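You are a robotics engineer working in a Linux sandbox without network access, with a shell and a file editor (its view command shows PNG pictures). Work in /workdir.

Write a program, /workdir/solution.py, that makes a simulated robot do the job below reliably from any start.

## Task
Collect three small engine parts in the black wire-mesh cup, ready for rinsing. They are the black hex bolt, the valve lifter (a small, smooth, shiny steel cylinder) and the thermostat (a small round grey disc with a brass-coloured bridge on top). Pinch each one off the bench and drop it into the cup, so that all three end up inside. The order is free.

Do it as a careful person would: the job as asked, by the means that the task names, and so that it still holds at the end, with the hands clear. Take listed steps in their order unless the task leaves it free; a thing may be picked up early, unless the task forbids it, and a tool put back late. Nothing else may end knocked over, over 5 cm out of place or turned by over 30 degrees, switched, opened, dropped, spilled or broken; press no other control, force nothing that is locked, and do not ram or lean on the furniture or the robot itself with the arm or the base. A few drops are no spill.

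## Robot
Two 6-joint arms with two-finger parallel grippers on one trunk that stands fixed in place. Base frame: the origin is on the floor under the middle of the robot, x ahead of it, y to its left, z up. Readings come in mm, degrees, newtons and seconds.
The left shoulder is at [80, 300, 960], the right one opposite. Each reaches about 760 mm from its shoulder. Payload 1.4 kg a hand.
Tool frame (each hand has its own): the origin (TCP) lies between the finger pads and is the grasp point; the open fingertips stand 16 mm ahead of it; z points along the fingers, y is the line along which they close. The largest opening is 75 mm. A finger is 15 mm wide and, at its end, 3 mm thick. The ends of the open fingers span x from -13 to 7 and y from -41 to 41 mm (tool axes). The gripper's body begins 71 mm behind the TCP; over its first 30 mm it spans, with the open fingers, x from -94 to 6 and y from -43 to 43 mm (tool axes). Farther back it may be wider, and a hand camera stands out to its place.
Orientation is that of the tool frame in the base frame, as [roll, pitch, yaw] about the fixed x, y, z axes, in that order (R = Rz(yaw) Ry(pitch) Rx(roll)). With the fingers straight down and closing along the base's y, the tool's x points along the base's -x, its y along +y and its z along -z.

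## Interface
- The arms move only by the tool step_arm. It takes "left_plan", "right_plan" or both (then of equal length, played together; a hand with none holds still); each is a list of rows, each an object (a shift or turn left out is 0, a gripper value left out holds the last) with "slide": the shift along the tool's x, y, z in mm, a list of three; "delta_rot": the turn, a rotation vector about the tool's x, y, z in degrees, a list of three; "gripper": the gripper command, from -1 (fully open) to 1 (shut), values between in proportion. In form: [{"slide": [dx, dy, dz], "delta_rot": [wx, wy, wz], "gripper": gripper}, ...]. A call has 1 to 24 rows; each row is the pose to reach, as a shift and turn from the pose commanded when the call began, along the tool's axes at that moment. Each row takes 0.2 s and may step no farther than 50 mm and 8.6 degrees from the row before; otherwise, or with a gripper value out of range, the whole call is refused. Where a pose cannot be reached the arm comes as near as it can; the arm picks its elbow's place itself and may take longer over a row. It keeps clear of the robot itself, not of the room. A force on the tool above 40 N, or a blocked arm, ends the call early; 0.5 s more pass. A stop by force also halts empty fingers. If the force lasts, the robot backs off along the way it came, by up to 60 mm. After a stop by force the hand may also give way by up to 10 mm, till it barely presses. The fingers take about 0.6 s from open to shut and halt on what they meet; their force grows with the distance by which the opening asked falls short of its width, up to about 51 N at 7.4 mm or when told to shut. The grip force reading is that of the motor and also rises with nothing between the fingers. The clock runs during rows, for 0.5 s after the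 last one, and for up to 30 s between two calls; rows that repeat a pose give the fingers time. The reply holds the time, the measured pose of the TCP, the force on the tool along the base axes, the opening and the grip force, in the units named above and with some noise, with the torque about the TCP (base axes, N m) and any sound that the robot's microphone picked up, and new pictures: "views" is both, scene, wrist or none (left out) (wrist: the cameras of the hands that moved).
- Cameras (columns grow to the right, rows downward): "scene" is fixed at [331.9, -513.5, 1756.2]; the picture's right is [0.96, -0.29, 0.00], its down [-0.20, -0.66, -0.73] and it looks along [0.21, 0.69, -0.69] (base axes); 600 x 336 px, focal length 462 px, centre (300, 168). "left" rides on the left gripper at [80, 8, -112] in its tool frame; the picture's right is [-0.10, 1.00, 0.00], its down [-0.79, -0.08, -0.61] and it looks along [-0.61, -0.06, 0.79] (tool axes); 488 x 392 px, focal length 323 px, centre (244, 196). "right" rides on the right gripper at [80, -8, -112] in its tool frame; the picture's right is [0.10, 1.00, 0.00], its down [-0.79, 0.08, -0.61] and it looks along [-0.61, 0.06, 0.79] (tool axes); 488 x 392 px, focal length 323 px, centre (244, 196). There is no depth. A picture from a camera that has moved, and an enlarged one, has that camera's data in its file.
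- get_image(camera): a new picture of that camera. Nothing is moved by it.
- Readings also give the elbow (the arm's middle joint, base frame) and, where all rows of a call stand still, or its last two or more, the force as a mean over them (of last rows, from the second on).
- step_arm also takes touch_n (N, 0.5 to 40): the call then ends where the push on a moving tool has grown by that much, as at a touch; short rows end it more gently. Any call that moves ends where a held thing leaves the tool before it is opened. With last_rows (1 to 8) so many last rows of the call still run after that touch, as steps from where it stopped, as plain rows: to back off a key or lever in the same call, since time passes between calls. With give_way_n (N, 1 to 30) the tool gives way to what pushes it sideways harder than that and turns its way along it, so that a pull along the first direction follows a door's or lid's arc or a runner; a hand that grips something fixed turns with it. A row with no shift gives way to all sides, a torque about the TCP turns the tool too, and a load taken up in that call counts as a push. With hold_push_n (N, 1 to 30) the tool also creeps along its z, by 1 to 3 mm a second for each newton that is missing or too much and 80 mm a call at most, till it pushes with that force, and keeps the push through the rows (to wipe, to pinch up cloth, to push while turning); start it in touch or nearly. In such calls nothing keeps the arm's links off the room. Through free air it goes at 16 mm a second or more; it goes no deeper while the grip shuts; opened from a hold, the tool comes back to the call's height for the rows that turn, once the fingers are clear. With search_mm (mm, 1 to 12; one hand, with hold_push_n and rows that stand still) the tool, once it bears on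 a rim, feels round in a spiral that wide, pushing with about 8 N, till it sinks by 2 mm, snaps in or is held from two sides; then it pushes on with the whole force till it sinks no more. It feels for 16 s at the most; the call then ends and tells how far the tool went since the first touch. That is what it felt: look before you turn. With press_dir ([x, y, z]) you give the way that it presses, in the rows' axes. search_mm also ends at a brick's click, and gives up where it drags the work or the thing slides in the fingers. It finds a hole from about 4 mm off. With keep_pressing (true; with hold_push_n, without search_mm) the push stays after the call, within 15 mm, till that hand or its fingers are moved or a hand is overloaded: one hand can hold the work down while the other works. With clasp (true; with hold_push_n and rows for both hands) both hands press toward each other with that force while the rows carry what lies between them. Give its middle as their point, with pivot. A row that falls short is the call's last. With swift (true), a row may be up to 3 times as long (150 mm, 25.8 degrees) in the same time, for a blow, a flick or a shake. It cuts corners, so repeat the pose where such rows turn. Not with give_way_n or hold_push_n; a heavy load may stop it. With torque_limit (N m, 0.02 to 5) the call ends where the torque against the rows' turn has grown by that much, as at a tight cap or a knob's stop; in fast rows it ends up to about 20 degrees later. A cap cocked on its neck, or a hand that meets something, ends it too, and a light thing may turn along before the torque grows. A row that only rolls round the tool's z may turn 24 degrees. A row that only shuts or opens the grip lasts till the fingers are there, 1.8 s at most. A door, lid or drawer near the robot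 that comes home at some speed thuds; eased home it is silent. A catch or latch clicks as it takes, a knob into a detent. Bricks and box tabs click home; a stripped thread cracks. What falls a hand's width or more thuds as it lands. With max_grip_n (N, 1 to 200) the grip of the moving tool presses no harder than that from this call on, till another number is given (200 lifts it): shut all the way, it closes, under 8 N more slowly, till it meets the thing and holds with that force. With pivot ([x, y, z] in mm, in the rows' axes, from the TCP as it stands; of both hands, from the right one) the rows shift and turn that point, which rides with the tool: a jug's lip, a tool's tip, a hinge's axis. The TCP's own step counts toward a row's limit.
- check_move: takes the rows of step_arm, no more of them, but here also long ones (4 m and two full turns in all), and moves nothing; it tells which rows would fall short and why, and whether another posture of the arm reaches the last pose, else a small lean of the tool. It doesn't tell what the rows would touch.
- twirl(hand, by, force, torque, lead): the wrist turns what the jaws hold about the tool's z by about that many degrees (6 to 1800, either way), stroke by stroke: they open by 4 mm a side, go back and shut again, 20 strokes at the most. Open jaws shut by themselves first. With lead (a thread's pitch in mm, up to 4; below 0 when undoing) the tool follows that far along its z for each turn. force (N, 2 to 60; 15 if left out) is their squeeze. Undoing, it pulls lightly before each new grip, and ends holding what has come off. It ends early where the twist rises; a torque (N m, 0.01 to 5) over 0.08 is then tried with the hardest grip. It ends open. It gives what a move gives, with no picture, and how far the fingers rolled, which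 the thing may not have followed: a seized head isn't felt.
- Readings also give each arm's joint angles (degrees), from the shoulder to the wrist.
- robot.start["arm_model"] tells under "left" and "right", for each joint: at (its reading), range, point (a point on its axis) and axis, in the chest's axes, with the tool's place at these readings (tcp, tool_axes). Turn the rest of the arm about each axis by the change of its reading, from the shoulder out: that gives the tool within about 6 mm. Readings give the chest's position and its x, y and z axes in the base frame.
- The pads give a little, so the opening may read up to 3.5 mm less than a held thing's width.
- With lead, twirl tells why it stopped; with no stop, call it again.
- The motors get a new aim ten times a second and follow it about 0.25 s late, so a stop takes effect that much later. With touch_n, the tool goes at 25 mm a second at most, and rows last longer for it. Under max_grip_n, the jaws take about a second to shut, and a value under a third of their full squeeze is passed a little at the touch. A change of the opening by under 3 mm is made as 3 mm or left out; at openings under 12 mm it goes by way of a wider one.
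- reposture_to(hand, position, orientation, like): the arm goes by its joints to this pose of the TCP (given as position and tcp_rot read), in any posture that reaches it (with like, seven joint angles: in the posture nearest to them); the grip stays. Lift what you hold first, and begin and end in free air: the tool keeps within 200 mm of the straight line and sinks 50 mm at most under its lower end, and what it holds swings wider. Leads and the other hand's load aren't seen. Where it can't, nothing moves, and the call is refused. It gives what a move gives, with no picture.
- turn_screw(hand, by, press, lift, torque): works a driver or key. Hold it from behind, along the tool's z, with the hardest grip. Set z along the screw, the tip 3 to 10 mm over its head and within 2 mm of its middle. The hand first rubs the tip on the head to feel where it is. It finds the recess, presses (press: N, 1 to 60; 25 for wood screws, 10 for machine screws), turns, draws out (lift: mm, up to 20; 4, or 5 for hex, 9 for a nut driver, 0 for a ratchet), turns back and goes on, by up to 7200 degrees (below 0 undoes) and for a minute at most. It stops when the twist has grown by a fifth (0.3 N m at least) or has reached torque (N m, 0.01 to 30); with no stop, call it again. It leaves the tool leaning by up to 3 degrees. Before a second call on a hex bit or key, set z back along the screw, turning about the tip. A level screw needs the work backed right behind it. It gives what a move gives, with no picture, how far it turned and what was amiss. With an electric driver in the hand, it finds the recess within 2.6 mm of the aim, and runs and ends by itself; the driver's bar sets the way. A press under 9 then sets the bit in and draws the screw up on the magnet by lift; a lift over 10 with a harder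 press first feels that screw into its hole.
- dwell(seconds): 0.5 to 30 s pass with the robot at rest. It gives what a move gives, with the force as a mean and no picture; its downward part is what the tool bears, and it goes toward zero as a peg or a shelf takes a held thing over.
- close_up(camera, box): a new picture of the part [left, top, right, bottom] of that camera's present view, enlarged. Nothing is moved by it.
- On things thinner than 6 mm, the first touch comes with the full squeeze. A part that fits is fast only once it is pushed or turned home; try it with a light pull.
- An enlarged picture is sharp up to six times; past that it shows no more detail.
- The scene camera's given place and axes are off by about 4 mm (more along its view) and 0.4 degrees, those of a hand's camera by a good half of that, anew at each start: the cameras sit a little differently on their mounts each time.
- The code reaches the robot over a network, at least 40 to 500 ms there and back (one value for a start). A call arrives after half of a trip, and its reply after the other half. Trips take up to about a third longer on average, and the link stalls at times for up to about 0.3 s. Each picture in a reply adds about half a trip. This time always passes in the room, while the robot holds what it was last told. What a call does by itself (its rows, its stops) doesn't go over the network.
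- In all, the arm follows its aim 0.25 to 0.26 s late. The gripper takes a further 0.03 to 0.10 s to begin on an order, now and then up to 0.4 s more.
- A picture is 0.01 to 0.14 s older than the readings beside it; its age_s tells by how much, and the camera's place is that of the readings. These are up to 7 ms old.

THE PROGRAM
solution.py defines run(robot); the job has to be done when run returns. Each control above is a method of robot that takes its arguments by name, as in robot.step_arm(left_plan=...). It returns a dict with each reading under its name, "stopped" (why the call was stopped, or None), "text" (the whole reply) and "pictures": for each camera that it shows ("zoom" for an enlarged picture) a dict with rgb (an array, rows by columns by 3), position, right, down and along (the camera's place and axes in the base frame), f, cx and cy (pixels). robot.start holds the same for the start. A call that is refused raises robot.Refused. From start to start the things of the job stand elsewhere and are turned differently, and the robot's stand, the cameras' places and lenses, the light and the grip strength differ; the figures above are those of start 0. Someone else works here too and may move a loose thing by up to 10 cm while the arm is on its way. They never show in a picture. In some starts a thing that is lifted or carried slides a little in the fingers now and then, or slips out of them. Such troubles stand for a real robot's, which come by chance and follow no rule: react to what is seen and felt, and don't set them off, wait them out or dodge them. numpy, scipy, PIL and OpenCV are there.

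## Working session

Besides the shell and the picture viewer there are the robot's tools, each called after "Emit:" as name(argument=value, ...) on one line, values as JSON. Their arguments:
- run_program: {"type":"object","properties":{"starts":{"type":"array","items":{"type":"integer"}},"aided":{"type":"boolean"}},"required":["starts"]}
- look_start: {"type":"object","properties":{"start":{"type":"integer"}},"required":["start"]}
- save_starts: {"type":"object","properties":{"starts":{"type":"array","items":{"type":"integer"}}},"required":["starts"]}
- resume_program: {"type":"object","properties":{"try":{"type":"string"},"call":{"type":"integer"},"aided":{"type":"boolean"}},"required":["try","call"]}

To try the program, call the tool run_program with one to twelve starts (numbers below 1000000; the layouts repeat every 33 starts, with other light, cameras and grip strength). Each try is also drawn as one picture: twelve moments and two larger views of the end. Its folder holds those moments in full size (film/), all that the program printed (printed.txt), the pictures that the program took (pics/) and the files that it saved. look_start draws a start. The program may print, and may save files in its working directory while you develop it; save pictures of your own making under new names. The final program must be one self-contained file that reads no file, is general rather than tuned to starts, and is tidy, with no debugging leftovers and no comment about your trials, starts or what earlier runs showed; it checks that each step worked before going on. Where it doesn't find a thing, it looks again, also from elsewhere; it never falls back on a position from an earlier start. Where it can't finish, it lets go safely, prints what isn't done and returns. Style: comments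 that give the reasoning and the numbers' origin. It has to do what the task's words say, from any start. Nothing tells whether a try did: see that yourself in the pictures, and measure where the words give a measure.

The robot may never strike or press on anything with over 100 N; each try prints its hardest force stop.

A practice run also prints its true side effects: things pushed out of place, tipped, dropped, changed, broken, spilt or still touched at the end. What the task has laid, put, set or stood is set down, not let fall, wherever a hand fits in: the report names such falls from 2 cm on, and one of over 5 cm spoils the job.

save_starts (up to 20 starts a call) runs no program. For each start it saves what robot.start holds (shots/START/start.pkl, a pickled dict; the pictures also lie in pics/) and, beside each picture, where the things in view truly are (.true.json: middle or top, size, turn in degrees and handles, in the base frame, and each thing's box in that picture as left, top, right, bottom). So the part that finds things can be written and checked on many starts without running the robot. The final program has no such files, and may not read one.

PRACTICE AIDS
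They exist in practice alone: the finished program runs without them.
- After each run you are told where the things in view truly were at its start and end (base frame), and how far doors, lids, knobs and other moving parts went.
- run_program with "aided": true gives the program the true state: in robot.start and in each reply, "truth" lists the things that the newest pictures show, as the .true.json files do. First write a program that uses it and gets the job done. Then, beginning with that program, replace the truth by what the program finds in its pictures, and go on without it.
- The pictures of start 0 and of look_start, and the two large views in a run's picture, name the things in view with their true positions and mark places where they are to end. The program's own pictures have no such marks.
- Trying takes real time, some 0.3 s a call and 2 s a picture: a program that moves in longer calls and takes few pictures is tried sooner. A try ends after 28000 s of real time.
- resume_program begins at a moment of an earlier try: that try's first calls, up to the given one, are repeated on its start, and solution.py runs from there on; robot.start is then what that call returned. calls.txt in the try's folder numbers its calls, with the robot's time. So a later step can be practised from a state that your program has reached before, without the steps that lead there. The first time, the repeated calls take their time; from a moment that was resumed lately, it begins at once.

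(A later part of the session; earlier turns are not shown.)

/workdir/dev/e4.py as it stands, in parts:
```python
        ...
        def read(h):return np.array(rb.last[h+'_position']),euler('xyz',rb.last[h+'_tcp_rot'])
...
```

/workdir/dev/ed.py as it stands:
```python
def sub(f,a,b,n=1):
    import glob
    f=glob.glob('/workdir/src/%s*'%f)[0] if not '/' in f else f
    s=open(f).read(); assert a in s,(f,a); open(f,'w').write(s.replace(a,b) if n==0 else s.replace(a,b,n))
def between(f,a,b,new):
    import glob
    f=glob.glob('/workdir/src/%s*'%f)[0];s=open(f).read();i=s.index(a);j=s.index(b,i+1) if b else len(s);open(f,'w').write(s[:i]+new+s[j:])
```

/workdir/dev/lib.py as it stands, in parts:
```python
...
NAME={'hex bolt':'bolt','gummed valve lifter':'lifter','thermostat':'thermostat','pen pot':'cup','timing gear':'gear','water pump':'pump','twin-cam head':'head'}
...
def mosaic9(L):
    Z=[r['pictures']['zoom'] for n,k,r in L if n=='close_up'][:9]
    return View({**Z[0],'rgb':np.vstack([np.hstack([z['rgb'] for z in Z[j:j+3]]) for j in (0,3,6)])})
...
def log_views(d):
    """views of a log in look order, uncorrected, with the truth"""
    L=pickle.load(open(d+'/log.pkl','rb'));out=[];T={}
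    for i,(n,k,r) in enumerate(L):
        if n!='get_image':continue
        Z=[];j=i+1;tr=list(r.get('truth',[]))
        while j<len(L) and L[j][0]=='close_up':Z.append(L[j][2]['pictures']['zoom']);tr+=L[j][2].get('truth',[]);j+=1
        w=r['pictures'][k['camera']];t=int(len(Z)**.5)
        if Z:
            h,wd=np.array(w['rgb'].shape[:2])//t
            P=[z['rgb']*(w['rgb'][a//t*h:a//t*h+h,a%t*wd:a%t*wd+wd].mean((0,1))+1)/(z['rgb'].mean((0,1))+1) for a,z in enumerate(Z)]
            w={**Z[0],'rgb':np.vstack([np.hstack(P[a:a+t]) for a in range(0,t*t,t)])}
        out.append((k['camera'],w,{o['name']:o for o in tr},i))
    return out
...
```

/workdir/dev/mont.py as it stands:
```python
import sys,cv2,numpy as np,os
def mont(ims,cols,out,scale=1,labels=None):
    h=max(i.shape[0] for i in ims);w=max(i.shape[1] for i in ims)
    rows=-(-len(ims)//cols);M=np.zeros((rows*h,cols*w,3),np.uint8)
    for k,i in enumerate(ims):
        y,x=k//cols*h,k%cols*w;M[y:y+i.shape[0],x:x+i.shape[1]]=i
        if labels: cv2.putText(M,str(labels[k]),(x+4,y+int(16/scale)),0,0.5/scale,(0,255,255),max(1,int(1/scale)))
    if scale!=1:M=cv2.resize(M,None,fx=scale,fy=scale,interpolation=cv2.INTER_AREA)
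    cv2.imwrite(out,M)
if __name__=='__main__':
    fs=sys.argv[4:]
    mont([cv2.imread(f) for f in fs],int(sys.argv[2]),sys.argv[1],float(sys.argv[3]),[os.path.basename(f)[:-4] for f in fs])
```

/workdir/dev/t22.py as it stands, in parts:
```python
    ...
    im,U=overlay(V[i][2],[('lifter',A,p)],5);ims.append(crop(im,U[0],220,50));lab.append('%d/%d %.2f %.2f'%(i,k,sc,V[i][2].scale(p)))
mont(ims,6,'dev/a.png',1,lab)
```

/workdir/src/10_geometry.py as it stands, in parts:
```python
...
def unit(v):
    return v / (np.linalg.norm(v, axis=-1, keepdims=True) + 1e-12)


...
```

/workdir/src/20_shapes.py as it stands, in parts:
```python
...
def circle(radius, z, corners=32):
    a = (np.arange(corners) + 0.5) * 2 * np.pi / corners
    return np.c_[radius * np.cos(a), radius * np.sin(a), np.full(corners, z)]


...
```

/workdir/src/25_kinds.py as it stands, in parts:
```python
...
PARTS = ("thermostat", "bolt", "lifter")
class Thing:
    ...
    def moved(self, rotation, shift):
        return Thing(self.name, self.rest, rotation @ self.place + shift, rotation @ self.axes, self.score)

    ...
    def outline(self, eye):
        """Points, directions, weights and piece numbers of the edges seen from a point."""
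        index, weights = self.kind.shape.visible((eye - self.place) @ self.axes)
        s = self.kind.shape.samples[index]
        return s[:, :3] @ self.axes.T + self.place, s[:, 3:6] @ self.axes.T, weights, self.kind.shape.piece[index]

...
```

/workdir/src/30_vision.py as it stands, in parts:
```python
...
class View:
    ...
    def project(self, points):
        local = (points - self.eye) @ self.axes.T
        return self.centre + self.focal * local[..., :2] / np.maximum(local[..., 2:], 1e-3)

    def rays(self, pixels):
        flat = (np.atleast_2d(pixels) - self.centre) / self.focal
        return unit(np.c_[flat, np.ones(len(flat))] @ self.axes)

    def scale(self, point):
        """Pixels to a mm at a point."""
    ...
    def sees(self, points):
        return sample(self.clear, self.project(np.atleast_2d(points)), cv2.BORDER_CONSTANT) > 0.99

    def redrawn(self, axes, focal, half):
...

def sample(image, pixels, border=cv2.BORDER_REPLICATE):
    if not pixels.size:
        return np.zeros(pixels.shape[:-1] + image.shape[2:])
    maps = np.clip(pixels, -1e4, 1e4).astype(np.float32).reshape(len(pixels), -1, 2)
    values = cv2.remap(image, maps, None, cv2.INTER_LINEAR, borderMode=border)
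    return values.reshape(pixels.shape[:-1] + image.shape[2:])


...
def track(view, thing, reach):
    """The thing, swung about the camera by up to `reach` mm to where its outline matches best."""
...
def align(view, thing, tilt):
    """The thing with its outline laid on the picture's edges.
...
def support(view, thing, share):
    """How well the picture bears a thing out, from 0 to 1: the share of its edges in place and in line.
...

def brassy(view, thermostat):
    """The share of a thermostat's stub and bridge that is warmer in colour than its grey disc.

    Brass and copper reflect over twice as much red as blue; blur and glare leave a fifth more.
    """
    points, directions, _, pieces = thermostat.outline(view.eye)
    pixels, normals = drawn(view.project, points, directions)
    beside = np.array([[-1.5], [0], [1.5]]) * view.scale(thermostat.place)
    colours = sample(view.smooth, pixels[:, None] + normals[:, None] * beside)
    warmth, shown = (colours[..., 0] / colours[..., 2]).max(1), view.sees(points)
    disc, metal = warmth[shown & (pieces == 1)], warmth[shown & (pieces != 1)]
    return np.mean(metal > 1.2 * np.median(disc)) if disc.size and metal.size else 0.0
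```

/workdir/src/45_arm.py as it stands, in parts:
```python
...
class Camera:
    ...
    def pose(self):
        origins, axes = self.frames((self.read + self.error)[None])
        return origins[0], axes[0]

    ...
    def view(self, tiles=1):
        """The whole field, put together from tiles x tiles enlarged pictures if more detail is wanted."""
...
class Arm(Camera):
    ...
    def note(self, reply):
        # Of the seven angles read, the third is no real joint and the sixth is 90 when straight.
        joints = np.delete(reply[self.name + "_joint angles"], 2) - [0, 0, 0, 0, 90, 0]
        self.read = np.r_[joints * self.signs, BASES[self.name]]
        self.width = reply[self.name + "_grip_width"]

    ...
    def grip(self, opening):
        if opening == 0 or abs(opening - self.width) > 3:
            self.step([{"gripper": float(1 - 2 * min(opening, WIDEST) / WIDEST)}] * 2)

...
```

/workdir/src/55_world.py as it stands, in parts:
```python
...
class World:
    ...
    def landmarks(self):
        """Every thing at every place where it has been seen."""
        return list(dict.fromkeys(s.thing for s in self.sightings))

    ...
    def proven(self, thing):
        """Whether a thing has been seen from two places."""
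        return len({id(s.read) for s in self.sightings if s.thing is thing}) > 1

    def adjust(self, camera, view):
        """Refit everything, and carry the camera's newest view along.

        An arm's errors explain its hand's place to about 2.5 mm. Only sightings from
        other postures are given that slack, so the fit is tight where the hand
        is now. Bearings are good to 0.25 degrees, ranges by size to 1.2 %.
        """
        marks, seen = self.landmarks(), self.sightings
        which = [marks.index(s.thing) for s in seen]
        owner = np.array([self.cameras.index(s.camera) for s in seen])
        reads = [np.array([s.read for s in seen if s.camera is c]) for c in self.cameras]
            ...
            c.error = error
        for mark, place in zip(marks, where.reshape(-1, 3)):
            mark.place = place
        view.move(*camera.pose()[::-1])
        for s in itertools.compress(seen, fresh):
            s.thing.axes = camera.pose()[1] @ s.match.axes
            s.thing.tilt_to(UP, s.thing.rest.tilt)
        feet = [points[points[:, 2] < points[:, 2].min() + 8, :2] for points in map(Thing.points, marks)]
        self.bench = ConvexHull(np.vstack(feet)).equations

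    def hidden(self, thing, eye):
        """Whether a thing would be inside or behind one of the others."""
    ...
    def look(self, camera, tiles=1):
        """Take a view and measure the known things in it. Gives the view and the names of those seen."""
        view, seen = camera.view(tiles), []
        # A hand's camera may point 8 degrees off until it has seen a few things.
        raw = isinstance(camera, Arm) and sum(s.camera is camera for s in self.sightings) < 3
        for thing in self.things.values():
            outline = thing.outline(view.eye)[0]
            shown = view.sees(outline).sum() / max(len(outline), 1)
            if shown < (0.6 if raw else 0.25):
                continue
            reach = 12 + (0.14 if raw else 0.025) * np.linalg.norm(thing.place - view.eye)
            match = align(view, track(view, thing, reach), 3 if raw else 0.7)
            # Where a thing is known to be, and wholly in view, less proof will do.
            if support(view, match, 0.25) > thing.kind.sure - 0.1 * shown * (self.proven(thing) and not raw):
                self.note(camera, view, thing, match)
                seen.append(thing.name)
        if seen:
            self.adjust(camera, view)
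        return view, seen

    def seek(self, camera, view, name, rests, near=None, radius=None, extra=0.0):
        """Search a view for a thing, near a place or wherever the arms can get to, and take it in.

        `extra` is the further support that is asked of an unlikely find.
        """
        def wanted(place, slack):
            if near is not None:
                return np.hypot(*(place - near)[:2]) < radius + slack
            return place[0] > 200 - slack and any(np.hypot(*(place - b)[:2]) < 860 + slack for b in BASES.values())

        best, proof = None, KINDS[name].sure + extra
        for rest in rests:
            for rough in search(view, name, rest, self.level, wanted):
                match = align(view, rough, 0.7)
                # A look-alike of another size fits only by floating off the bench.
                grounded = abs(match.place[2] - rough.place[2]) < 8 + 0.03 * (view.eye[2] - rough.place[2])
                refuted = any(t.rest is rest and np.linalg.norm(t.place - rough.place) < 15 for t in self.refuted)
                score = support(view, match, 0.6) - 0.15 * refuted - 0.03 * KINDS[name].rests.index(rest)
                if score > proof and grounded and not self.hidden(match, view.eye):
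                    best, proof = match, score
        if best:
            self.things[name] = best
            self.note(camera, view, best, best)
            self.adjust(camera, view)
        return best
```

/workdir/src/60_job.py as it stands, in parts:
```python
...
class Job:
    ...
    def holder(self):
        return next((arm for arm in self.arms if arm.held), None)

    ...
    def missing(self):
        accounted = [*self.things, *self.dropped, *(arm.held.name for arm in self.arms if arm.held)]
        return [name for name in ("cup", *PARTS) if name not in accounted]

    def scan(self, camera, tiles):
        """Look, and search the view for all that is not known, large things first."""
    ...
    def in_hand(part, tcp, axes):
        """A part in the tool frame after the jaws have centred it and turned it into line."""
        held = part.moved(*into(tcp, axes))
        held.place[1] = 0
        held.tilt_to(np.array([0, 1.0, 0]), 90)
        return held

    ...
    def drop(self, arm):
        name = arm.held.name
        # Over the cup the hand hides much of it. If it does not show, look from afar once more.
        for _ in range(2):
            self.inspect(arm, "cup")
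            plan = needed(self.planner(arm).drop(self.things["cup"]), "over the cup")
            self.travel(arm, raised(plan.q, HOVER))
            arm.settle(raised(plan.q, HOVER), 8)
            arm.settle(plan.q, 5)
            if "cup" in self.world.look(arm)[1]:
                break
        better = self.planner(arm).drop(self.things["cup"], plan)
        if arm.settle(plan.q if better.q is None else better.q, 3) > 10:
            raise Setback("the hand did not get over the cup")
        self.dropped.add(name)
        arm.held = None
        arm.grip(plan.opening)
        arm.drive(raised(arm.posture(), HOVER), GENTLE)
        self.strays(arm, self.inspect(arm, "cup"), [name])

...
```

```bash
cd /workdir && cat > dev/replay.py <<'E'
"""Replays the looks of a logged run through the present World code."""
exec(open('/workdir/dev/lib.py').read())
class Fake:
    def __init__(s,L): s.L=L;s.start=L[0][2];s.i=0
    def get_image(s,**k): s.j=s.i;return s.L[s.i][2]
    def close_up(s,**k): s.j+=1;return s.L[s.j][2]
def replay(d,each):
    L=pickle.load(open(d+'/log.pkl','rb'));rb=Fake(L);job=Job(rb);w=job.world;n=0;T={}
    cams={c.name:c for c in w.cameras}
    for i,(name,k,r) in enumerate(L):
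        rb.i=i
        for o in r.get('truth',[]):
            if o['name'] in NAME:T[NAME[o['name']]]=np.array(o['centre'])
        for arm in job.arms:
            if arm.name+'_plan' in k or k.get('hand')==arm.name:
                arm.note(r)
                g=k.get(arm.name+'_plan',[{}])[0].get('gripper')
                if g==1 and arm.width>1.5:
                    p=min((t for t in job.things.values() if t.name in PARTS),key=lambda t:np.linalg.norm(t.place-arm.pose()[0]))
                    del job.things[p.name];arm.held=job.in_hand(p,*arm.pose())
                elif g is not None and arm.held:
                    if arm.pose()[0][2]>w.level+70: job.dropped.add(arm.held.name)
                    else:
                        p=arm.held.moved(*arm.pose()[::-1]);job.lost[p.name]=p
                    arm.held=None
        if name=='get_image':
            j=i+1
            while j<len(L) and L[j][0]=='close_up':j+=1
            tiles=max(1,int((j-i-1)**.5));cam=cams[k['camera']];n+=1
            if n<=5 or job.lost or job.missing(): job.scan(cam,tiles)
            else: w.look(cam,tiles)
            job.surveyed=n>=5
            each(job,cam,n,i,T)
E
cat > dev/t24.py <<'E'
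exec(open('/workdir/dev/replay.py').read())
def each(job,cam,n,i,T):
    w=job.world;o,A=cam.pose();S=''
    for s in w.sightings:
        if s.read is cam.read and s.thing is w.things.get(s.thing.name):
            off=(s.thing.place-o)@A-s.match.place;l=s.match.place-s.eye;r=np.linalg.norm(l);l/=r
            ac=np.linalg.norm(off-l*(off@l));S+=' %s %.1f/%.1f'%(s.thing.name[:4],ac/np.hypot(.3,.004*r),off@l/(.012*r))
    h=job.holder();X=''
    if 'cup' in w.things:
        X='cup err %s'%(w.things['cup'].place-T['cup'])
        if h and h.held.name in T:X+=' rel %s'%(w.things['cup'].place-h.held.moved(*h.pose()[::-1]).place-T['cup']+T[h.held.name])[:2]
    print(n,cam.name[0],S,'|',X,len(w.landmarks()))
for d in sys.argv[1:]:
    print(d);replay(d,each)
E
(python3 dev/t24.py runs/013_start120 > /tmp/a.txt & python3 dev/t24.py runs/013_start124 > /tmp/b.txt; wait; cat /tmp/a.txt /tmp/b.txt)
```

```text
runs/013_start120
1 s  cup 0.0/0.0 head 0.1/-0.2 pump 0.1/-0.2 gear 0.1/0.7 ther 0.1/0.3 bolt 0.1/-0.3 lift 0.0/-0.1 | cup err [-5.7 -1.4  4.4] 7
2 l  cup 0.0/-0.0 gear 0.1/0.1 bolt 0.1/-0.3 lift 0.1/-0.1 | cup err [-4.8 -2.2  0.3] 7
3 l  cup 0.2/-0.4 pump 0.2/0.4 ther 0.2/0.3 bolt 0.3/-0.1 lift 0.1/-0.1 | cup err [-2.6 -0.8  0.7] 7
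4 r  cup 0.2/0.2 pump 0.3/-0.1 gear 0.1/0.8 ther 0.2/-0.5 bolt 0.1/-0.6 | cup err [-1.1  1.9 -0.9] 7
5 r  head 0.2/-0.0 pump 0.2/-0.1 gear 0.0/0.5 ther 0.1/-0.2 bolt 0.1/0.0 lift 0.1/-0.4 | cup err [-0.3  1.5 -0.5] 7
6 l  pump 0.4/0.3 ther 0.2/0.5 | cup err [-0.1  4.4 -0.3] 7
7 l  pump 0.5/0.7 ther 0.2/0.4 | cup err [-0.2  4.3 -0.5] 7
8 l  cup 0.4/-0.4 head 0.2/-0.3 lift 0.1/-0.4 | cup err [ 1.4  4.6 -0.9] rel [2.2 1.5] 7
9 l  cup 0.6/-0.4 | cup err [ 2.3  2.  -3.4] rel [ 5.8 -0.6] 7
10 l  cup 4.3/-2.9 head 0.0/-0.2 pump 0.5/-0.8 lift 0.1/0.3 | cup err [-10.6   4.   -0.9] 7
11 l  pump 0.3/0.1 bolt 0.1/-0.1 | cup err [-11.4   2.7  -1.7] 7
12 l  bolt 0.1/0.6 | cup err [-11.3   2.7  -1.4] 7
13 l  cup 2.7/-2.9 pump 0.9/-0.7 lift 0.1/-1.5 | cup err [-9.9  3.8 -1.7] rel [-13.9  -0.8] 7
14 l  | cup err [-9.9  3.8 -1.7] rel [-16.4   0.5] 7
15 l  cup 3.6/-2.9 head 0.8/0.6 pump 1.3/-1.0 | cup err [-11.9   4.8  -1. ] 7
16 l  cup 2.7/-2.6 head 0.4/0.1 gear 0.1/0.1 lift 0.2/-0.2 | cup err [-10.8   5.7  -1.3] 7
17 l  cup 1.3/-2.8 head 0.5/-0.1 gear 0.4/-0.4 lift 0.5/-0.1 | cup err [-9.4  5.2 -2.5] 7
18 l  cup 3.0/-1.8 head 0.7/-0.1 | cup err [-6.8  6.  -1.9] rel [-7.8  2. ] 7
19 l  cup 11.2/1.5 | cup err [-12.4  10.9  -3.8] rel [-15.   11.6] 7
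20 l  cup 3.7/2.5 head 0.6/0.2 | cup err [10.5 -4.9 -3. ] rel [ 9.7 -7.5] 7
21 l  cup 8.0/-2.6 | cup err [13.3 -3.1 -0.4] rel [10.1 -4.1] 7
22 l  cup 3.6/2.8 head 0.8/-0.0 pump 0.8/-0.9 | cup err [11.4 -2.4 -1.9] 7
23 s  cup 1.7/0.4 head 0.2/-0.0 pump 0.2/-0.2 gear 0.7/0.9 cup 1.9/0.6 head 0.2/-0.0 pump 0.2/-0.2 gear 0.6/0.9 | cup err [11.4 -3.3 -2. ] 7
runs/013_start124
1 s  cup 0.0/0.1 head 0.0/-0.1 pump 0.0/-0.2 gear 0.2/0.5 ther 0.2/-0.7 bolt 0.0/-0.2 lift 0.1/0.4 | cup err [-0.3 -4.9 -1.7] 7
2 l  cup 0.2/-0.1 gear 0.1/0.4 ther 0.1/-0.0 bolt 0.0/-0.4 lift 0.0/-0.1 | cup err [ 0.5 -1.6 -1.5] 7
3 l  cup 0.1/-0.0 pump 0.1/0.1 ther 0.2/-0.1 bolt 0.1/-0.1 lift 0.1/0.2 | cup err [-0.7 -3.3 -2.1] 7
4 r  cup 0.3/-0.7 pump 0.1/0.0 gear 0.3/0.2 ther 0.3/0.7 bolt 0.2/-0.3 lift 0.1/-0.6 | cup err [ 1.5 -0.6 -2.4] 7
5 r  head 0.0/-0.2 pump 0.6/1.0 gear 0.6/0.1 ther 0.3/-0.0 bolt 0.3/0.2 lift 0.5/-0.9 | cup err [ 0.4  1.  -2.1] 7
6 l  cup 0.3/0.6 pump 0.2/-0.4 ther 0.2/-0.1 | cup err [ 0.8 -3.1 -1.8] 7
7 l  pump 0.5/-0.1 ther 0.3/0.2 | cup err [ 1.4 -3.6 -2.3] 7
8 l  cup 0.8/-0.3 | cup err [ 1.3 -1.6 -2. ] rel [ 1.5 -1.7] 7
9 l  cup 1.2/-0.3 | cup err [ 0.7  3.9 -0.3] rel [7.3 7.5] 7
10 l  cup 2.3/-2.3 pump 0.9/-0.4 | cup err [-16.2   0.8  -1.2] 7
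11 l  head 0.4/0.4 gear 0.4/-0.3 bolt 0.4/0.8 | cup err [-16.7   1.1  -2.1] 7
12 l  bolt 0.3/0.6 | cup err [-16.5   1.2  -1.8] 7
13 l  cup 2.0/-1.2 pump 1.1/-0.2 | cup err [-15.6  -0.4  -2. ] rel [-18.3   0.5] 7
14 l  | cup err [-15.6  -0.4  -2. ] rel [-19.    0.5] 7
15 l  cup 3.9/-1.2 pump 0.5/-0.4 | cup err [-2.4  1.6 -1.8] rel [-5.6  3.7] 7
16 l  | cup err [-2.4  1.6 -1.8] rel [-5.  2.] 7
17 l  cup 0.3/-1.7 pump 0.4/3.0 | cup err [-1.   0.6 -1.8] 7
18 l  cup 1.5/-0.6 gear 0.4/0.1 lift 0.4/-0.6 | cup err [-1.3 -0.4 -2.8] 7
19 l  cup 1.4/-0.6 gear 0.5/-0.1 lift 0.4/-0.4 | cup err [-1.3 -0.9 -3.3] 7
20 l  cup 2.4/-0.6 pump 0.7/-0.9 | cup err [-0.5 -1.  -2.9] rel [-3.5  2. ] 7
21 l  cup 0.4/-1.2 | cup err [ 0.9 -1.7 -2.9] rel [-1.1 -1.7] 7
22 l  cup 0.2/-1.3 pump 0.5/3.0 | cup err [ 0.6 -0.9 -3. ] 7
23 s  cup 0.9/0.3 head 0.1/-0.1 pump 0.1/-0.1 gear 0.1/0.7 cup 0.6/-0.4 head 0.1/-0.1 pump 0.1/-0.1 gear 0.1/0.7 | cup err [ 0.8 -1.4 -3.3] 7
```

```bash
cd /workdir && cat > /tmp/e.py <<'E'
exec(open('/workdir/dev/ed.py').read())
sub('55','''        """Whether a thing has been seen from two places."""
        return len({id(s.read) for s in self.sightings if s.thing is thing}) > 1
''','''        """Whether a thing has been seen from two places, about where it is now."""
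        return len({id(s.read) for s in self.sightings
                    if s.thing.rest is thing.rest and np.linalg.norm(s.thing.place - thing.place) < 30}) > 1

    def unpin(self, name):
        """A thing may have shifted a little. Its sightings so far stay behind, with its old place."""
        self.things[name] = self.things[name].moved(np.eye(3), np.zeros(3))
        return self.things[name]
''')
sub('55','''"""Refit everything, and carry the camera's newest view along.
''','''"""Refit everything, and carry the camera's newest view along. Gives each sighting's misfit in sigmas.
''')
sub('55','''        self.bench = ConvexHull(np.vstack(feet)).equations
''','''        self.bench = ConvexHull(np.vstack(feet)).equations
        return np.linalg.norm(fit.fun[:3 * len(seen)].reshape(-1, 3), axis=1)
''')
sub('55','''        if seen:
            self.adjust(camera, view)
        return view, seen
''','''        if seen:
            misfits = self.adjust(camera, view)
            shifted = [k for k in range(-len(seen), 0) if misfits[k] > 2]
            for k in shifted:
                self.sightings[k] = self.sightings[k]._replace(thing=self.unpin(seen[k]))
            if shifted:
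                self.adjust(camera, view)
        return view, seen
''')
sub('55','''refuted = any(t.rest is rest and np.linalg.norm(t.place - rough.place) < 15 for t in self.refuted)
                score = support(view, match, 0.6) - 0.15 * refuted''','''refuted = sum(t.rest is rest and np.linalg.norm(t.place - rough.place) < 15 for t in self.refuted)
                score = support(view, match, 0.6) - 0.08 * refuted''')
sub('60','''        arm.held = None
        arm.grip(plan.opening)
''','''        self.world.unpin("cup")
        arm.held = None
        arm.grip(plan.opening)
''')
sub('/workdir/dev/replay.py',"job.dropped.add(arm.held.name)","job.dropped.add(arm.held.name);w.unpin('cup')")
E
python3 /tmp/e.py; (python3 dev/t24.py runs/013_start120 runs/012_start100 > /tmp/a.txt & python3 dev/t24.py runs/013_start124 runs/012_start115 > /tmp/b.txt; wait; cat /tmp/a.txt /tmp/b.txt | grep -v "^[1-7] ")
```

```text
runs/013_start120
8 l  cup 0.4/-0.4 head 0.2/-0.3 lift 0.1/-0.4 | cup err [ 1.4  4.6 -0.9] rel [2.2 1.5] 7
9 l  cup 0.6/-0.4 | cup err [ 2.3  2.  -3.4] rel [ 5.8 -0.6] 7
10 l  cup 0.2/0.2 head 0.0/-0.2 pump 0.6/-0.7 lift 0.2/0.3 | cup err [2.9 4.4 0.3] 8
11 l  pump 0.3/0.1 bolt 0.2/-0.0 | cup err [ 2.7  4.5 -0.2] 8
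12 l  bolt 0.1/0.6 | cup err [2.8 4.5 0. ] 8
13 l  cup 0.2/-0.2 pump 1.0/-0.7 lift 0.1/-1.0 | cup err [ 3.1  5.2 -0.5] rel [-1.   0.4] 8
14 l  cup 0.4/0.1 | cup err [ 3.4  3.6 -1.6] rel [-3.3 -0. ] 8
15 l  cup 0.2/0.2 head 0.8/0.5 pump 1.3/-1.0 | cup err [1.4 1.7 0.3] 9
16 l  cup 0.6/0.2 head 0.4/0.0 gear 0.1/-0.1 lift 0.2/-0.3 | cup err [1.2 4.8 0.3] 9
17 l  cup 0.4/-0.2 head 0.5/-0.2 gear 0.4/-0.4 lift 0.4/-0.2 | cup err [ 1.4  4.  -1.3] 9
18 l  cup 0.3/-0.3 head 0.8/-0.1 | cup err [ 2.4  4.2 -0.5] rel [1.9 0.4] 9
19 l  cup 0.5/-0.2 | cup err [ 2.3  2.2 -1.2] rel [-0.5  0.2] 9
20 l  cup 0.5/-0.5 head 0.7/0.1 | cup err [25.4 -5.3 -3.5] rel [24.7 -8.5] 10
21 l  cup 1.1/-0.1 | cup err [26.  -0.1  6. ] rel [22.9 -2.1] 10
22 l  cup 0.6/-0.6 head 0.8/0.4 pump 0.8/-0.8 | cup err [24.3  1.9 -3.9] 11
23 s  head 0.1/0.1 pump 0.2/-0.1 gear 0.4/1.0 cup 1.0/-2.3 head 0.1/0.1 pump 0.2/-0.2 gear 0.4/1.0 | cup err [ 9.6 -5.8 -2.4] 12
runs/012_start100
8 r  cup 0.5/0.4 pump 1.4/0.2 bolt 0.2/-0.2 lift 0.6/0.2 gear 0.8/0.5 | cup err [-3.   3.   0.2] rel [ 1.5 -0.1] 8
9 r  cup 0.2/0.5 gear 0.5/0.4 | cup err [-3.4  1.6 -0.2] rel [2.7 3.3] 8
10 r  cup 0.1/0.1 bolt 0.6/-1.4 lift 0.5/0.7 head 0.5/-0.1 gear 0.7/0.0 | cup err [-2.7  1.9 -0.6] 9
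11 l  cup 0.0/-0.1 pump 0.5/-0.3 lift 0.2/-0.4 gear 0.4/0.0 | cup err [-3.8  1.3 -2.1] 10
12 l  cup 0.2/-0.1 lift 0.1/-0.4 gear 0.2/-0.7 | cup err [-3.5  0.8 -2.3] 10
13 l  cup 0.6/0.6 pump 1.1/1.2 bolt 1.1/-1.1 head 0.3/-0.1 gear 0.5/0.5 | cup err [-3.1  0.1 -2.8] rel [-0.1 -1. ] 11
14 l  pump 1.3/-1.0 bolt 1.0/0.2 head 1.2/-0.0 | cup err [-2.9  0.3 -4.9] rel [-0.8 -0.6] 12
15 l  cup 0.0/0.1 pump 0.6/0.7 bolt 0.8/-1.0 gear 0.5/-0.3 | cup err [-3.9  0.5 -4.9] 14
16 l  pump 0.4/0.6 bolt 1.1/0.3 | cup err [-3.4  0.3 -5.7] 14
17 l  pump 0.3/-0.1 bolt 1.0/1.1 | cup err [-3.2  0.1 -5.5] 15
18 l  cup 0.3/0.5 pump 0.7/-0.7 head 0.6/-0.6 gear 0.5/0.3 | cup err [-5.1  3.  -4.4] rel [-4.8  1.4] 16
19 l  cup 0.6/0.1 pump 0.4/-0.0 | cup err [-3.6  0.2 -8.4] rel [-4.8  0.9] 17
20 l  cup 0.1/0.1 head 0.3/0.5 gear 0.5/-0.3 | cup err [-3.8 -0.3 -5.1] 18
21 s  cup 0.3/-0.9 pump 0.0/0.0 | cup err [-4.1 -0.  -5.8] 19
22 l  cup 0.1/0.0 pump 0.7/-0.5 head 0.7/-0.3 gear 0.4/0.2 | cup err [-3.7 -0.3 -5.6] 19
23 l  cup 0.6/0.1 pump 0.5/-0.3 head 1.3/-1.5 gear 0.7/0.2 | cup err [-3.1  0.5 -5. ] 20
24 s  cup 0.2/-0.9 pump 0.2/0.1 cup 0.2/-0.9 pump 0.2/0.1 | cup err [-3.8  0.2 -5.5] 20
runs/013_start124
8 l  cup 0.8/-0.3 | cup err [ 1.3 -1.6 -2. ] rel [ 1.5 -1.7] 7
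9 l  cup 1.2/-0.3 | cup err [ 0.7  3.9 -0.3] rel [7.3 7.5] 7
10 l  cup 0.1/0.1 pump 1.1/-0.6 | cup err [-7.  -2.5 -1.3] 8
11 l  head 0.5/0.5 gear 0.4/-0.3 bolt 0.4/0.8 | cup err [-7.1 -3.1 -1.5] 8
12 l  bolt 0.4/0.6 | cup err [-6.9 -3.  -1.2] 8
13 l  cup 0.3/-1.2 pump 1.2/-0.1 | cup err [-2.2 -2.3 -1.9] rel [-4.4 -0.6] 8
14 l  cup 0.1/-0.6 | cup err [ 1.3 -3.5 -1.8] rel [-1.8 -1.8] 8
15 l  cup 0.1/-0.1 pump 0.8/-0.5 | cup err [ 2.4 -4.8 -2.2] rel [-0.3 -1.7] 9
16 l  cup 0.6/-0.5 | cup err [ 8.6 -4.8  1.6] rel [ 6.5 -2.8] 9
17 l  cup 0.2/-0.2 pump 1.2/-0.3 | cup err [ 4.5 -2.3 -3.1] 10
18 l  cup 0.5/0.3 gear 0.4/0.0 lift 0.4/-0.6 | cup err [ 3.3 -3.7 -3.8] 10
19 l  cup 0.5/0.2 gear 0.5/-0.0 lift 0.4/-0.5 | cup err [ 2.9 -3.8 -4.4] 10
20 l  cup 0.7/0.2 pump 0.9/-0.6 | cup err [ 3.5 -4.5 -3.6] rel [ 1.  -0.6] 10
21 l  cup 0.8/-0.8 | cup err [ 4.3 -6.2 -2.3] rel [ 2.9 -5. ] 10
22 l  cup 0.3/-0.3 pump 0.5/0.5 | cup err [ 4.3 -2.2 -3.9] 12
23 s  head 0.0/-0.2 gear 0.1/0.6 cup 0.3/0.4 head 0.0/-0.2 pump 1.0/-0.1 gear 0.1/0.6 | cup err [ 3.8 -3.  -3.2] 12
runs/012_start115
8 r  cup 1.0/-0.1 pump 0.9/-0.2 bolt 0.9/1.0 | cup err [ 2.8  1.2 -0.9] rel [ 3.1 -1.9] 7
9 r  cup 0.4/-0.0 head 0.8/-0.8 | cup err [-0.3  6.2  5.7] rel [6.  3.1] 8
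10 r  cup 0.2/0.2 head 0.5/-0.4 gear 0.2/-0.4 | cup err [-7.7 -1.  -1. ] 9
11 l  cup 0.5/-0.9 pump 0.3/-0.3 bolt 0.3/-0.9 lift 0.2/0.5 | cup err [-4.8  0.9 -3.9] 9
12 l  cup 0.6/-0.7 pump 0.4/0.1 bolt 0.2/-0.2 lift 0.3/0.5 | cup err [-2.6  0.9 -2.4] 9
13 l  cup 0.8/-0.6 head 0.3/0.0 | cup err [-0.6  1.9 -3.3] rel [-1.8 -0.2] 9
14 l  cup 0.4/-0.1 | cup err [-0.5  0.6 -2.2] rel [-3.8 -0.5] 9
15 l  cup 0.1/0.2 head 0.4/0.6 pump 0.6/-0.0 bolt 0.6/-0.3 | cup err [ 0.1  2.5 -2.2] 10
16 r  cup 0.2/-0.2 gear 0.3/-0.3 bolt 0.9/-0.1 | cup err [ 0.3  3.7 -3.1] 10
17 r  cup 0.3/-0.2 gear 0.4/0.7 bolt 1.0/0.4 | cup err [-0.3  4.3 -2.9] 10
18 r  cup 1.7/-0.0 pump 0.5/0.8 | cup err [ 2.7  1.8 -3.1] rel [2.1 0.1] 11
19 r  cup 0.5/-0.1 head 1.0/-0.2 | cup err [7.7 9.  6.4] rel [8.9 5.6] 12
20 r  cup 0.4/-0.6 head 0.4/-0.3 pump 0.1/-0.8 | cup err [ 4.4 -0.9 -5. ] 14
21 s  gear 0.4/0.8 cup 0.5/-0.5 head 0.6/0.2 pump 0.4/-0.2 gear 0.4/0.7 | cup err [ 4.3  0.5 -4.9] 14
```

```bash
cd /workdir && cat > dev/t25.py <<'E'
exec(open('/workdir/dev/replay.py').read())
want=[int(a) for a in sys.argv[2:]];ims=[];S=[];V=[]
sup=support
def support(v,t,sh):
    s=sup(v,t,sh);S.append((t,s,v.project(t.outline(v.eye)[0]),v));return s
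def each(job,cam,n,i,T):
    if n in want:
        v=S[0][3];k=1 if v.rgb.shape[1]>700 else 2
        im=cv2.resize(np.clip(v.rgb,0,255).astype(np.uint8)[...,::-1],None,fx=k,fy=k)
        for t,s,U,_ in S:
            print(n,t.name,round(s,2),t.place,T.get(t.name))
            for u in (U.clip(-9999,9999)+.5)*k:cv2.circle(im,(int(u[0]),int(u[1])),1,(0,255,0),-1)
        ims.append(cv2.resize(im,(976,784)))
    S.clear()
replay(sys.argv[1],each)
while len(ims)%2:ims.append(ims[0]*0)
cv2.imwrite('dev/a.png',np.vstack([np.hstack(ims[k:k+2]) for k in range(0,len(ims),2)]))
E
python3 dev/t25.py runs/013_start120 18 20 21 22
```

```text
18 cup 0.73 [791.6 151.3 957.5] [788. 148. 958.]
18 head 0.97 [ 740.9  332.2 1003.8] [ 757.  508. 1004.]
20 cup 0.49 [793.6 154.1 952.4] [767. 160. 958.]
20 head 0.95 [ 739.6  332.7 1001.3] [ 757.  508. 1004.]
21 cup 0.76 [793.3 160.  966.9] [767. 160. 958.]
22 cup 0.48 [792.3 160.5 950.7] [766. 159. 958.]
22 head 0.88 [ 739.4  330.9 1000.1] [ 757.  508. 1004.]
22 pump 0.68 [709.6 -67.4 951. ] [702. -96. 956.]
```

View /workdir/dev/a.png

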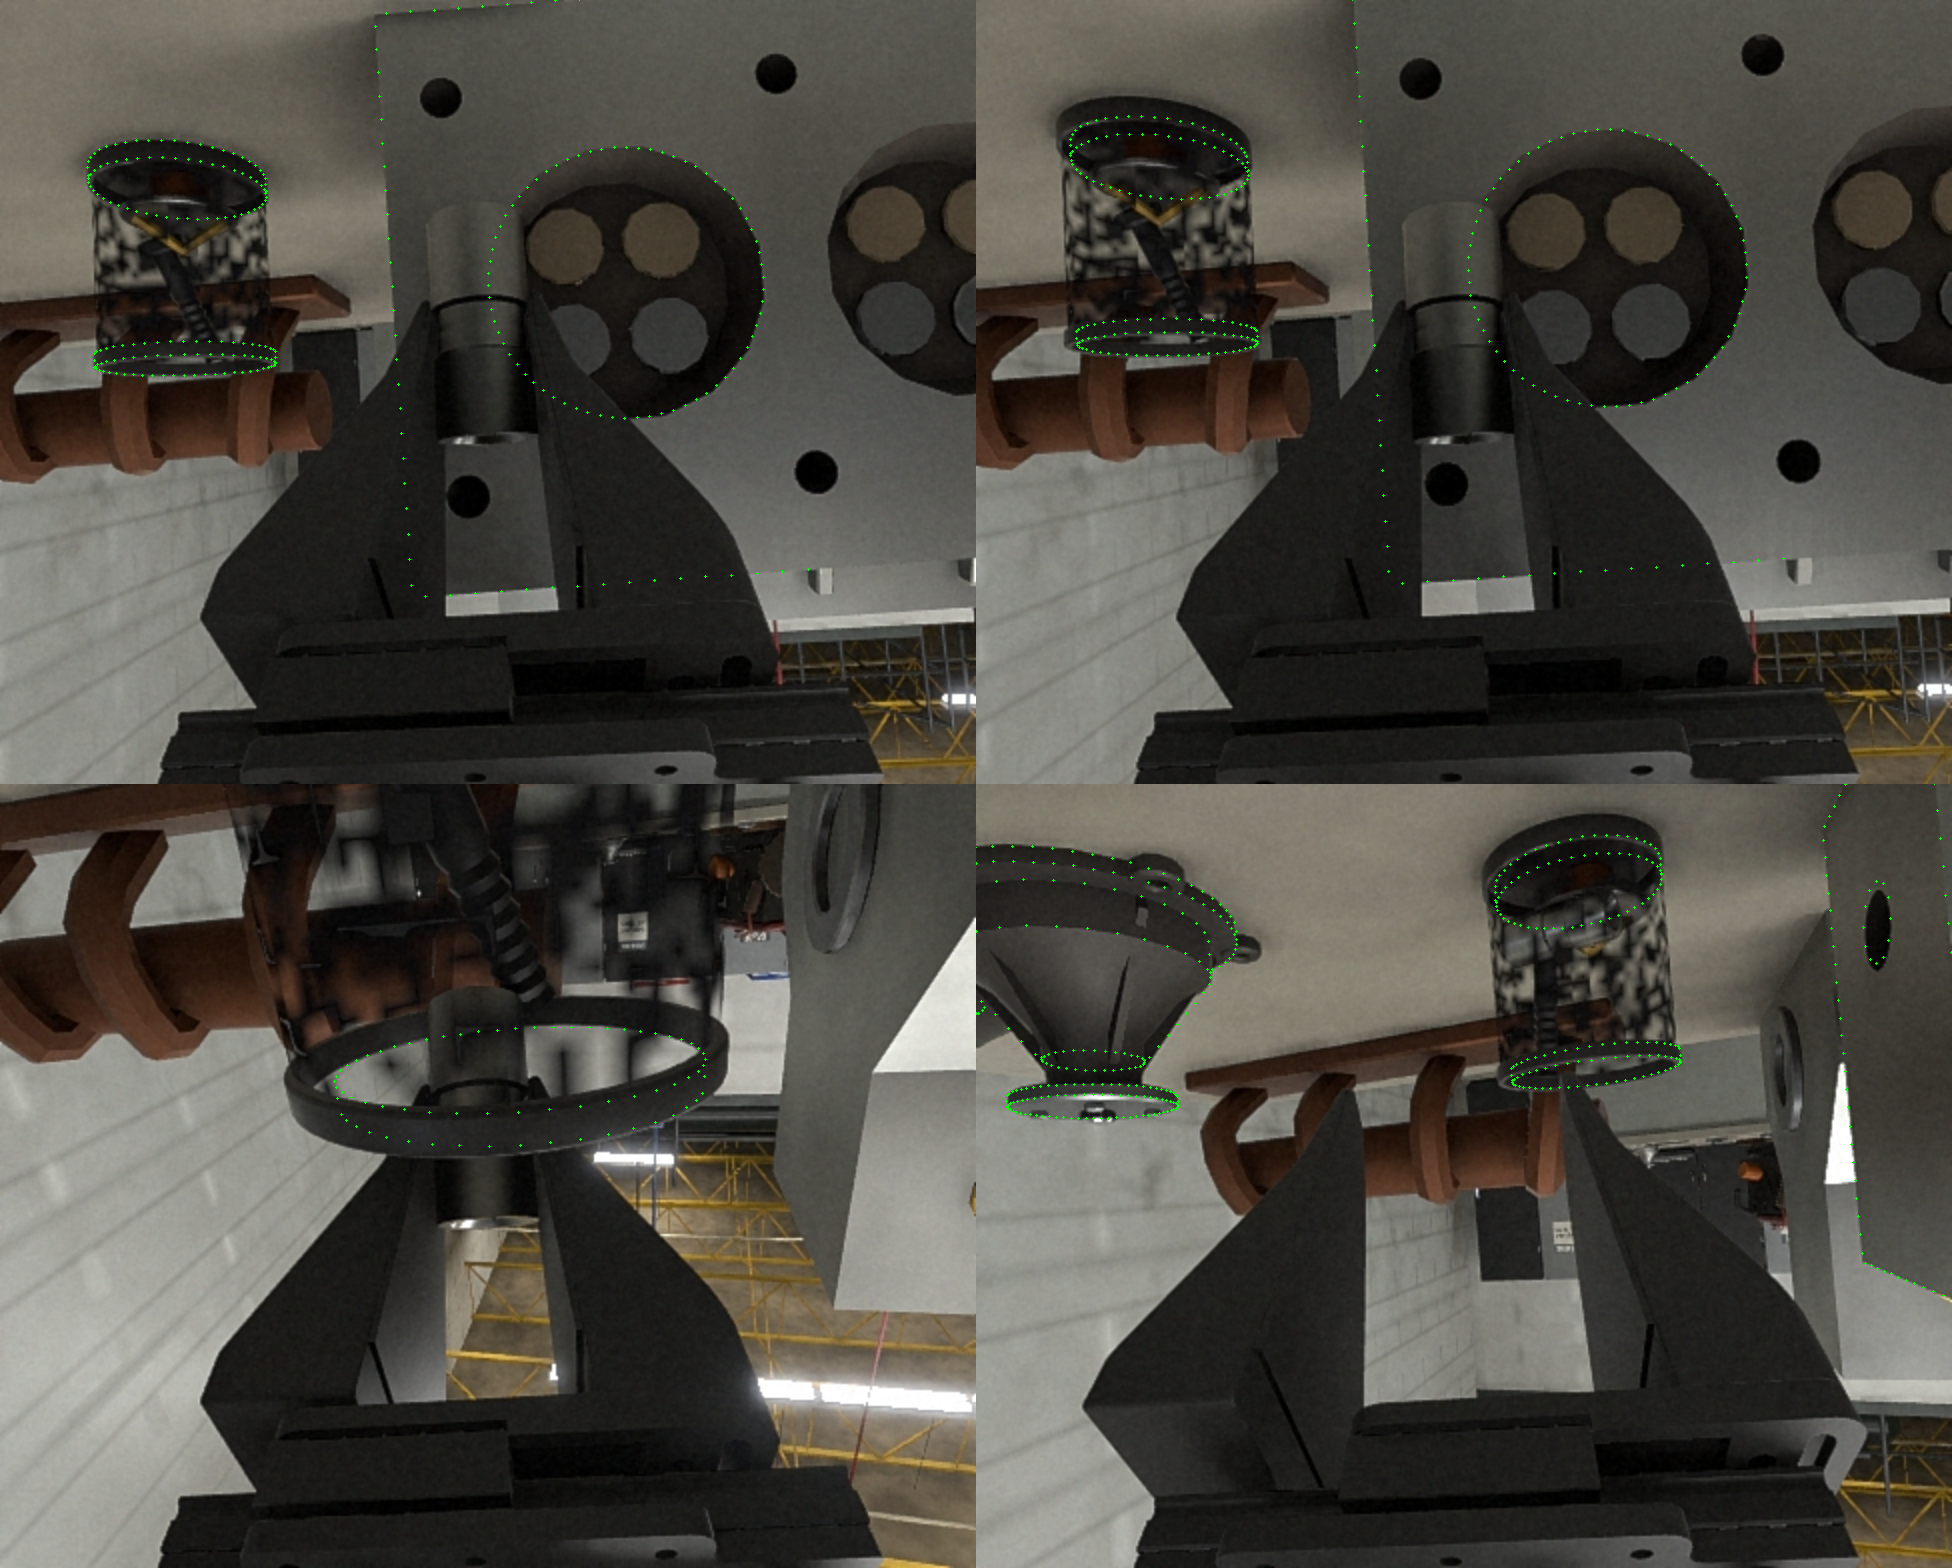

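```bash
cd /workdir && cat > /tmp/e.py <<'E'
exec(open('/workdir/dev/ed.py').read())
sub('30','''        return sample(self.clear, self.project(np.atleast_2d(points)), cv2.BORDER_CONSTANT) > 0.99
''','''        """Whether points are in the picture and not behind the fingers, which are 130 mm or more from the camera."""
        pixels = self.project(points)
        inside = ((pixels >= 0) & (pixels + 1 <= self.clear.shape[::-1])).all(-1)
        return inside & ((sample(self.clear, pixels) > 0.99) | (np.linalg.norm(points - self.eye, axis=-1) < 130))
''')
sub('30','def sample(image, pixels, border=cv2.BORDER_REPLICATE):','def sample(image, pixels):')
sub('30','cv2.INTER_LINEAR, borderMode=border)\n    return values','cv2.INTER_LINEAR, borderMode=cv2.BORDER_REPLICATE)\n    return values')
sub('30','''    def rays(self, pixels):
        flat = (np.atleast_2d(pixels) - self.centre) / self.focal
        return unit(np.c_[flat, np.ones(len(flat))] @ self.axes)

''','')
sub('30','''def brassy(''','''def follow(view, thing, reach, tilt):
    """The best match near where a thing should be. Aligning makes up for only about 10 mm of depth."""
    line, matches = unit(thing.place - view.eye), []
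    for depth in (0, -18, 18):
        match = align(view, track(view, thing.moved(np.eye(3), depth * line), reach), tilt)
        match.score = support(view, match, 0.25) - abs(depth) / 600
        matches.append(match)
        if match.score > 0.8:
            break
    return max(matches, key=lambda match: match.score)


def brassy(''')
sub('55','''            match = align(view, track(view, thing, reach), 3 if raw else 0.7)
''','''            match = follow(view, thing, reach, 3 if raw else 0.7)
''')
sub('55','if support(view, match, 0.25) > thing.kind.sure','if match.score > thing.kind.sure')
E
python3 /tmp/e.py; grep -n "rays\|\.sees(" src/*.py | cut -c1-150
cat > dev/t26.py <<'E'
exec(open('/workdir/dev/replay.py').read())
fol=follow;R=[];rng=np.random.default_rng(0);cur={}
def follow(v,t,reach,tilt):
    m=fol(v,t,reach,tilt)
    if tilt<1 and t.name in('cup',*PARTS) and np.linalg.norm(t.place-v.eye)<420:
        o=t.outline(v.eye)[0];R.append((cur['d'],cur['n']+1,t.name,0,np.linalg.norm(t.place-v.eye),v.sees(o).mean(),m.score,np.linalg.norm(m.place-t.place),m.place[2]-t.place[2]))
        if m.score>.55:
          for dist in (12,20,30,40,60,90):
            a=rng.uniform(0,6.3);u=t.moved(np.eye(3),dist*np.array([np.cos(a),np.sin(a),0]));o=u.outline(v.eye)[0];sh=v.sees(o).mean()
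            if sh<.25:continue
            w=fol(v,u,reach,tilt);R.append((cur['d'],cur['n']+1,t.name,dist,np.linalg.norm(t.place-v.eye),sh,w.score,np.linalg.norm(w.place-m.place),w.place[2]-t.place[2]))
    return m
def each(job,cam,n,i,T):cur['n']=n
for d in sys.argv[2:]:
    cur.update(d=d,n=0);t0=time.time()
    try:replay(d,each)
    except Exception as e:print(d,e)
    print(d,round(time.time()-t0),flush=True)
pickle.dump(R,open(sys.argv[1],'wb'))
E
export OMP_NUM_THREADS=1 OPENBLAS_NUM_THREADS=1; (python3 dev/t26.py /tmp/r1.pkl runs/012_* & python3 dev/t26.py /tmp/r2.pkl runs/013_*; wait)
```

```text
src/30_vision.py:108:                    and view.sees(probes).any()):
src/30_vision.py:189:        weights = weights * strength * view.sees(points)
src/30_vision.py:214:    shown = weights * view.sees(points)
src/30_vision.py:244:    warmth, shown = (colours[..., 0] / colours[..., 2]).max(1), view.sees(points)
src/40_kinematics.py:59:    return euler("ZYZ", np.stack(np.broadcast_arrays(heading, 180 - lean, roll), -1))
src/50_planner.py:132:        unseen = 1 - self.arm.own_view().sees((points - tcp[:, None]) @ axes).mean(1)
src/55_world.py:97:            shown = view.sees(outline).sum() / max(len(outline), 1)
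src/60_job.py:153:    def strays(self, camera, view, names):
src/60_job.py:272:        self.strays(arm, self.inspect(arm, "cup"), [name])
src/60_job.py:309:            return not self.strays(self.scene, self.world.look(self.scene, 3)[0], PARTS)
runs/012_start100 33
runs/013_start118 38
runs/012_start103 25
runs/013_start119 37
runs/012_start105 24
runs/013_start120 27
runs/012_start107 27
runs/013_start121 21
runs/012_start112 24
runs/013_start123 26
runs/012_start115 24
runs/013_start124 21
```

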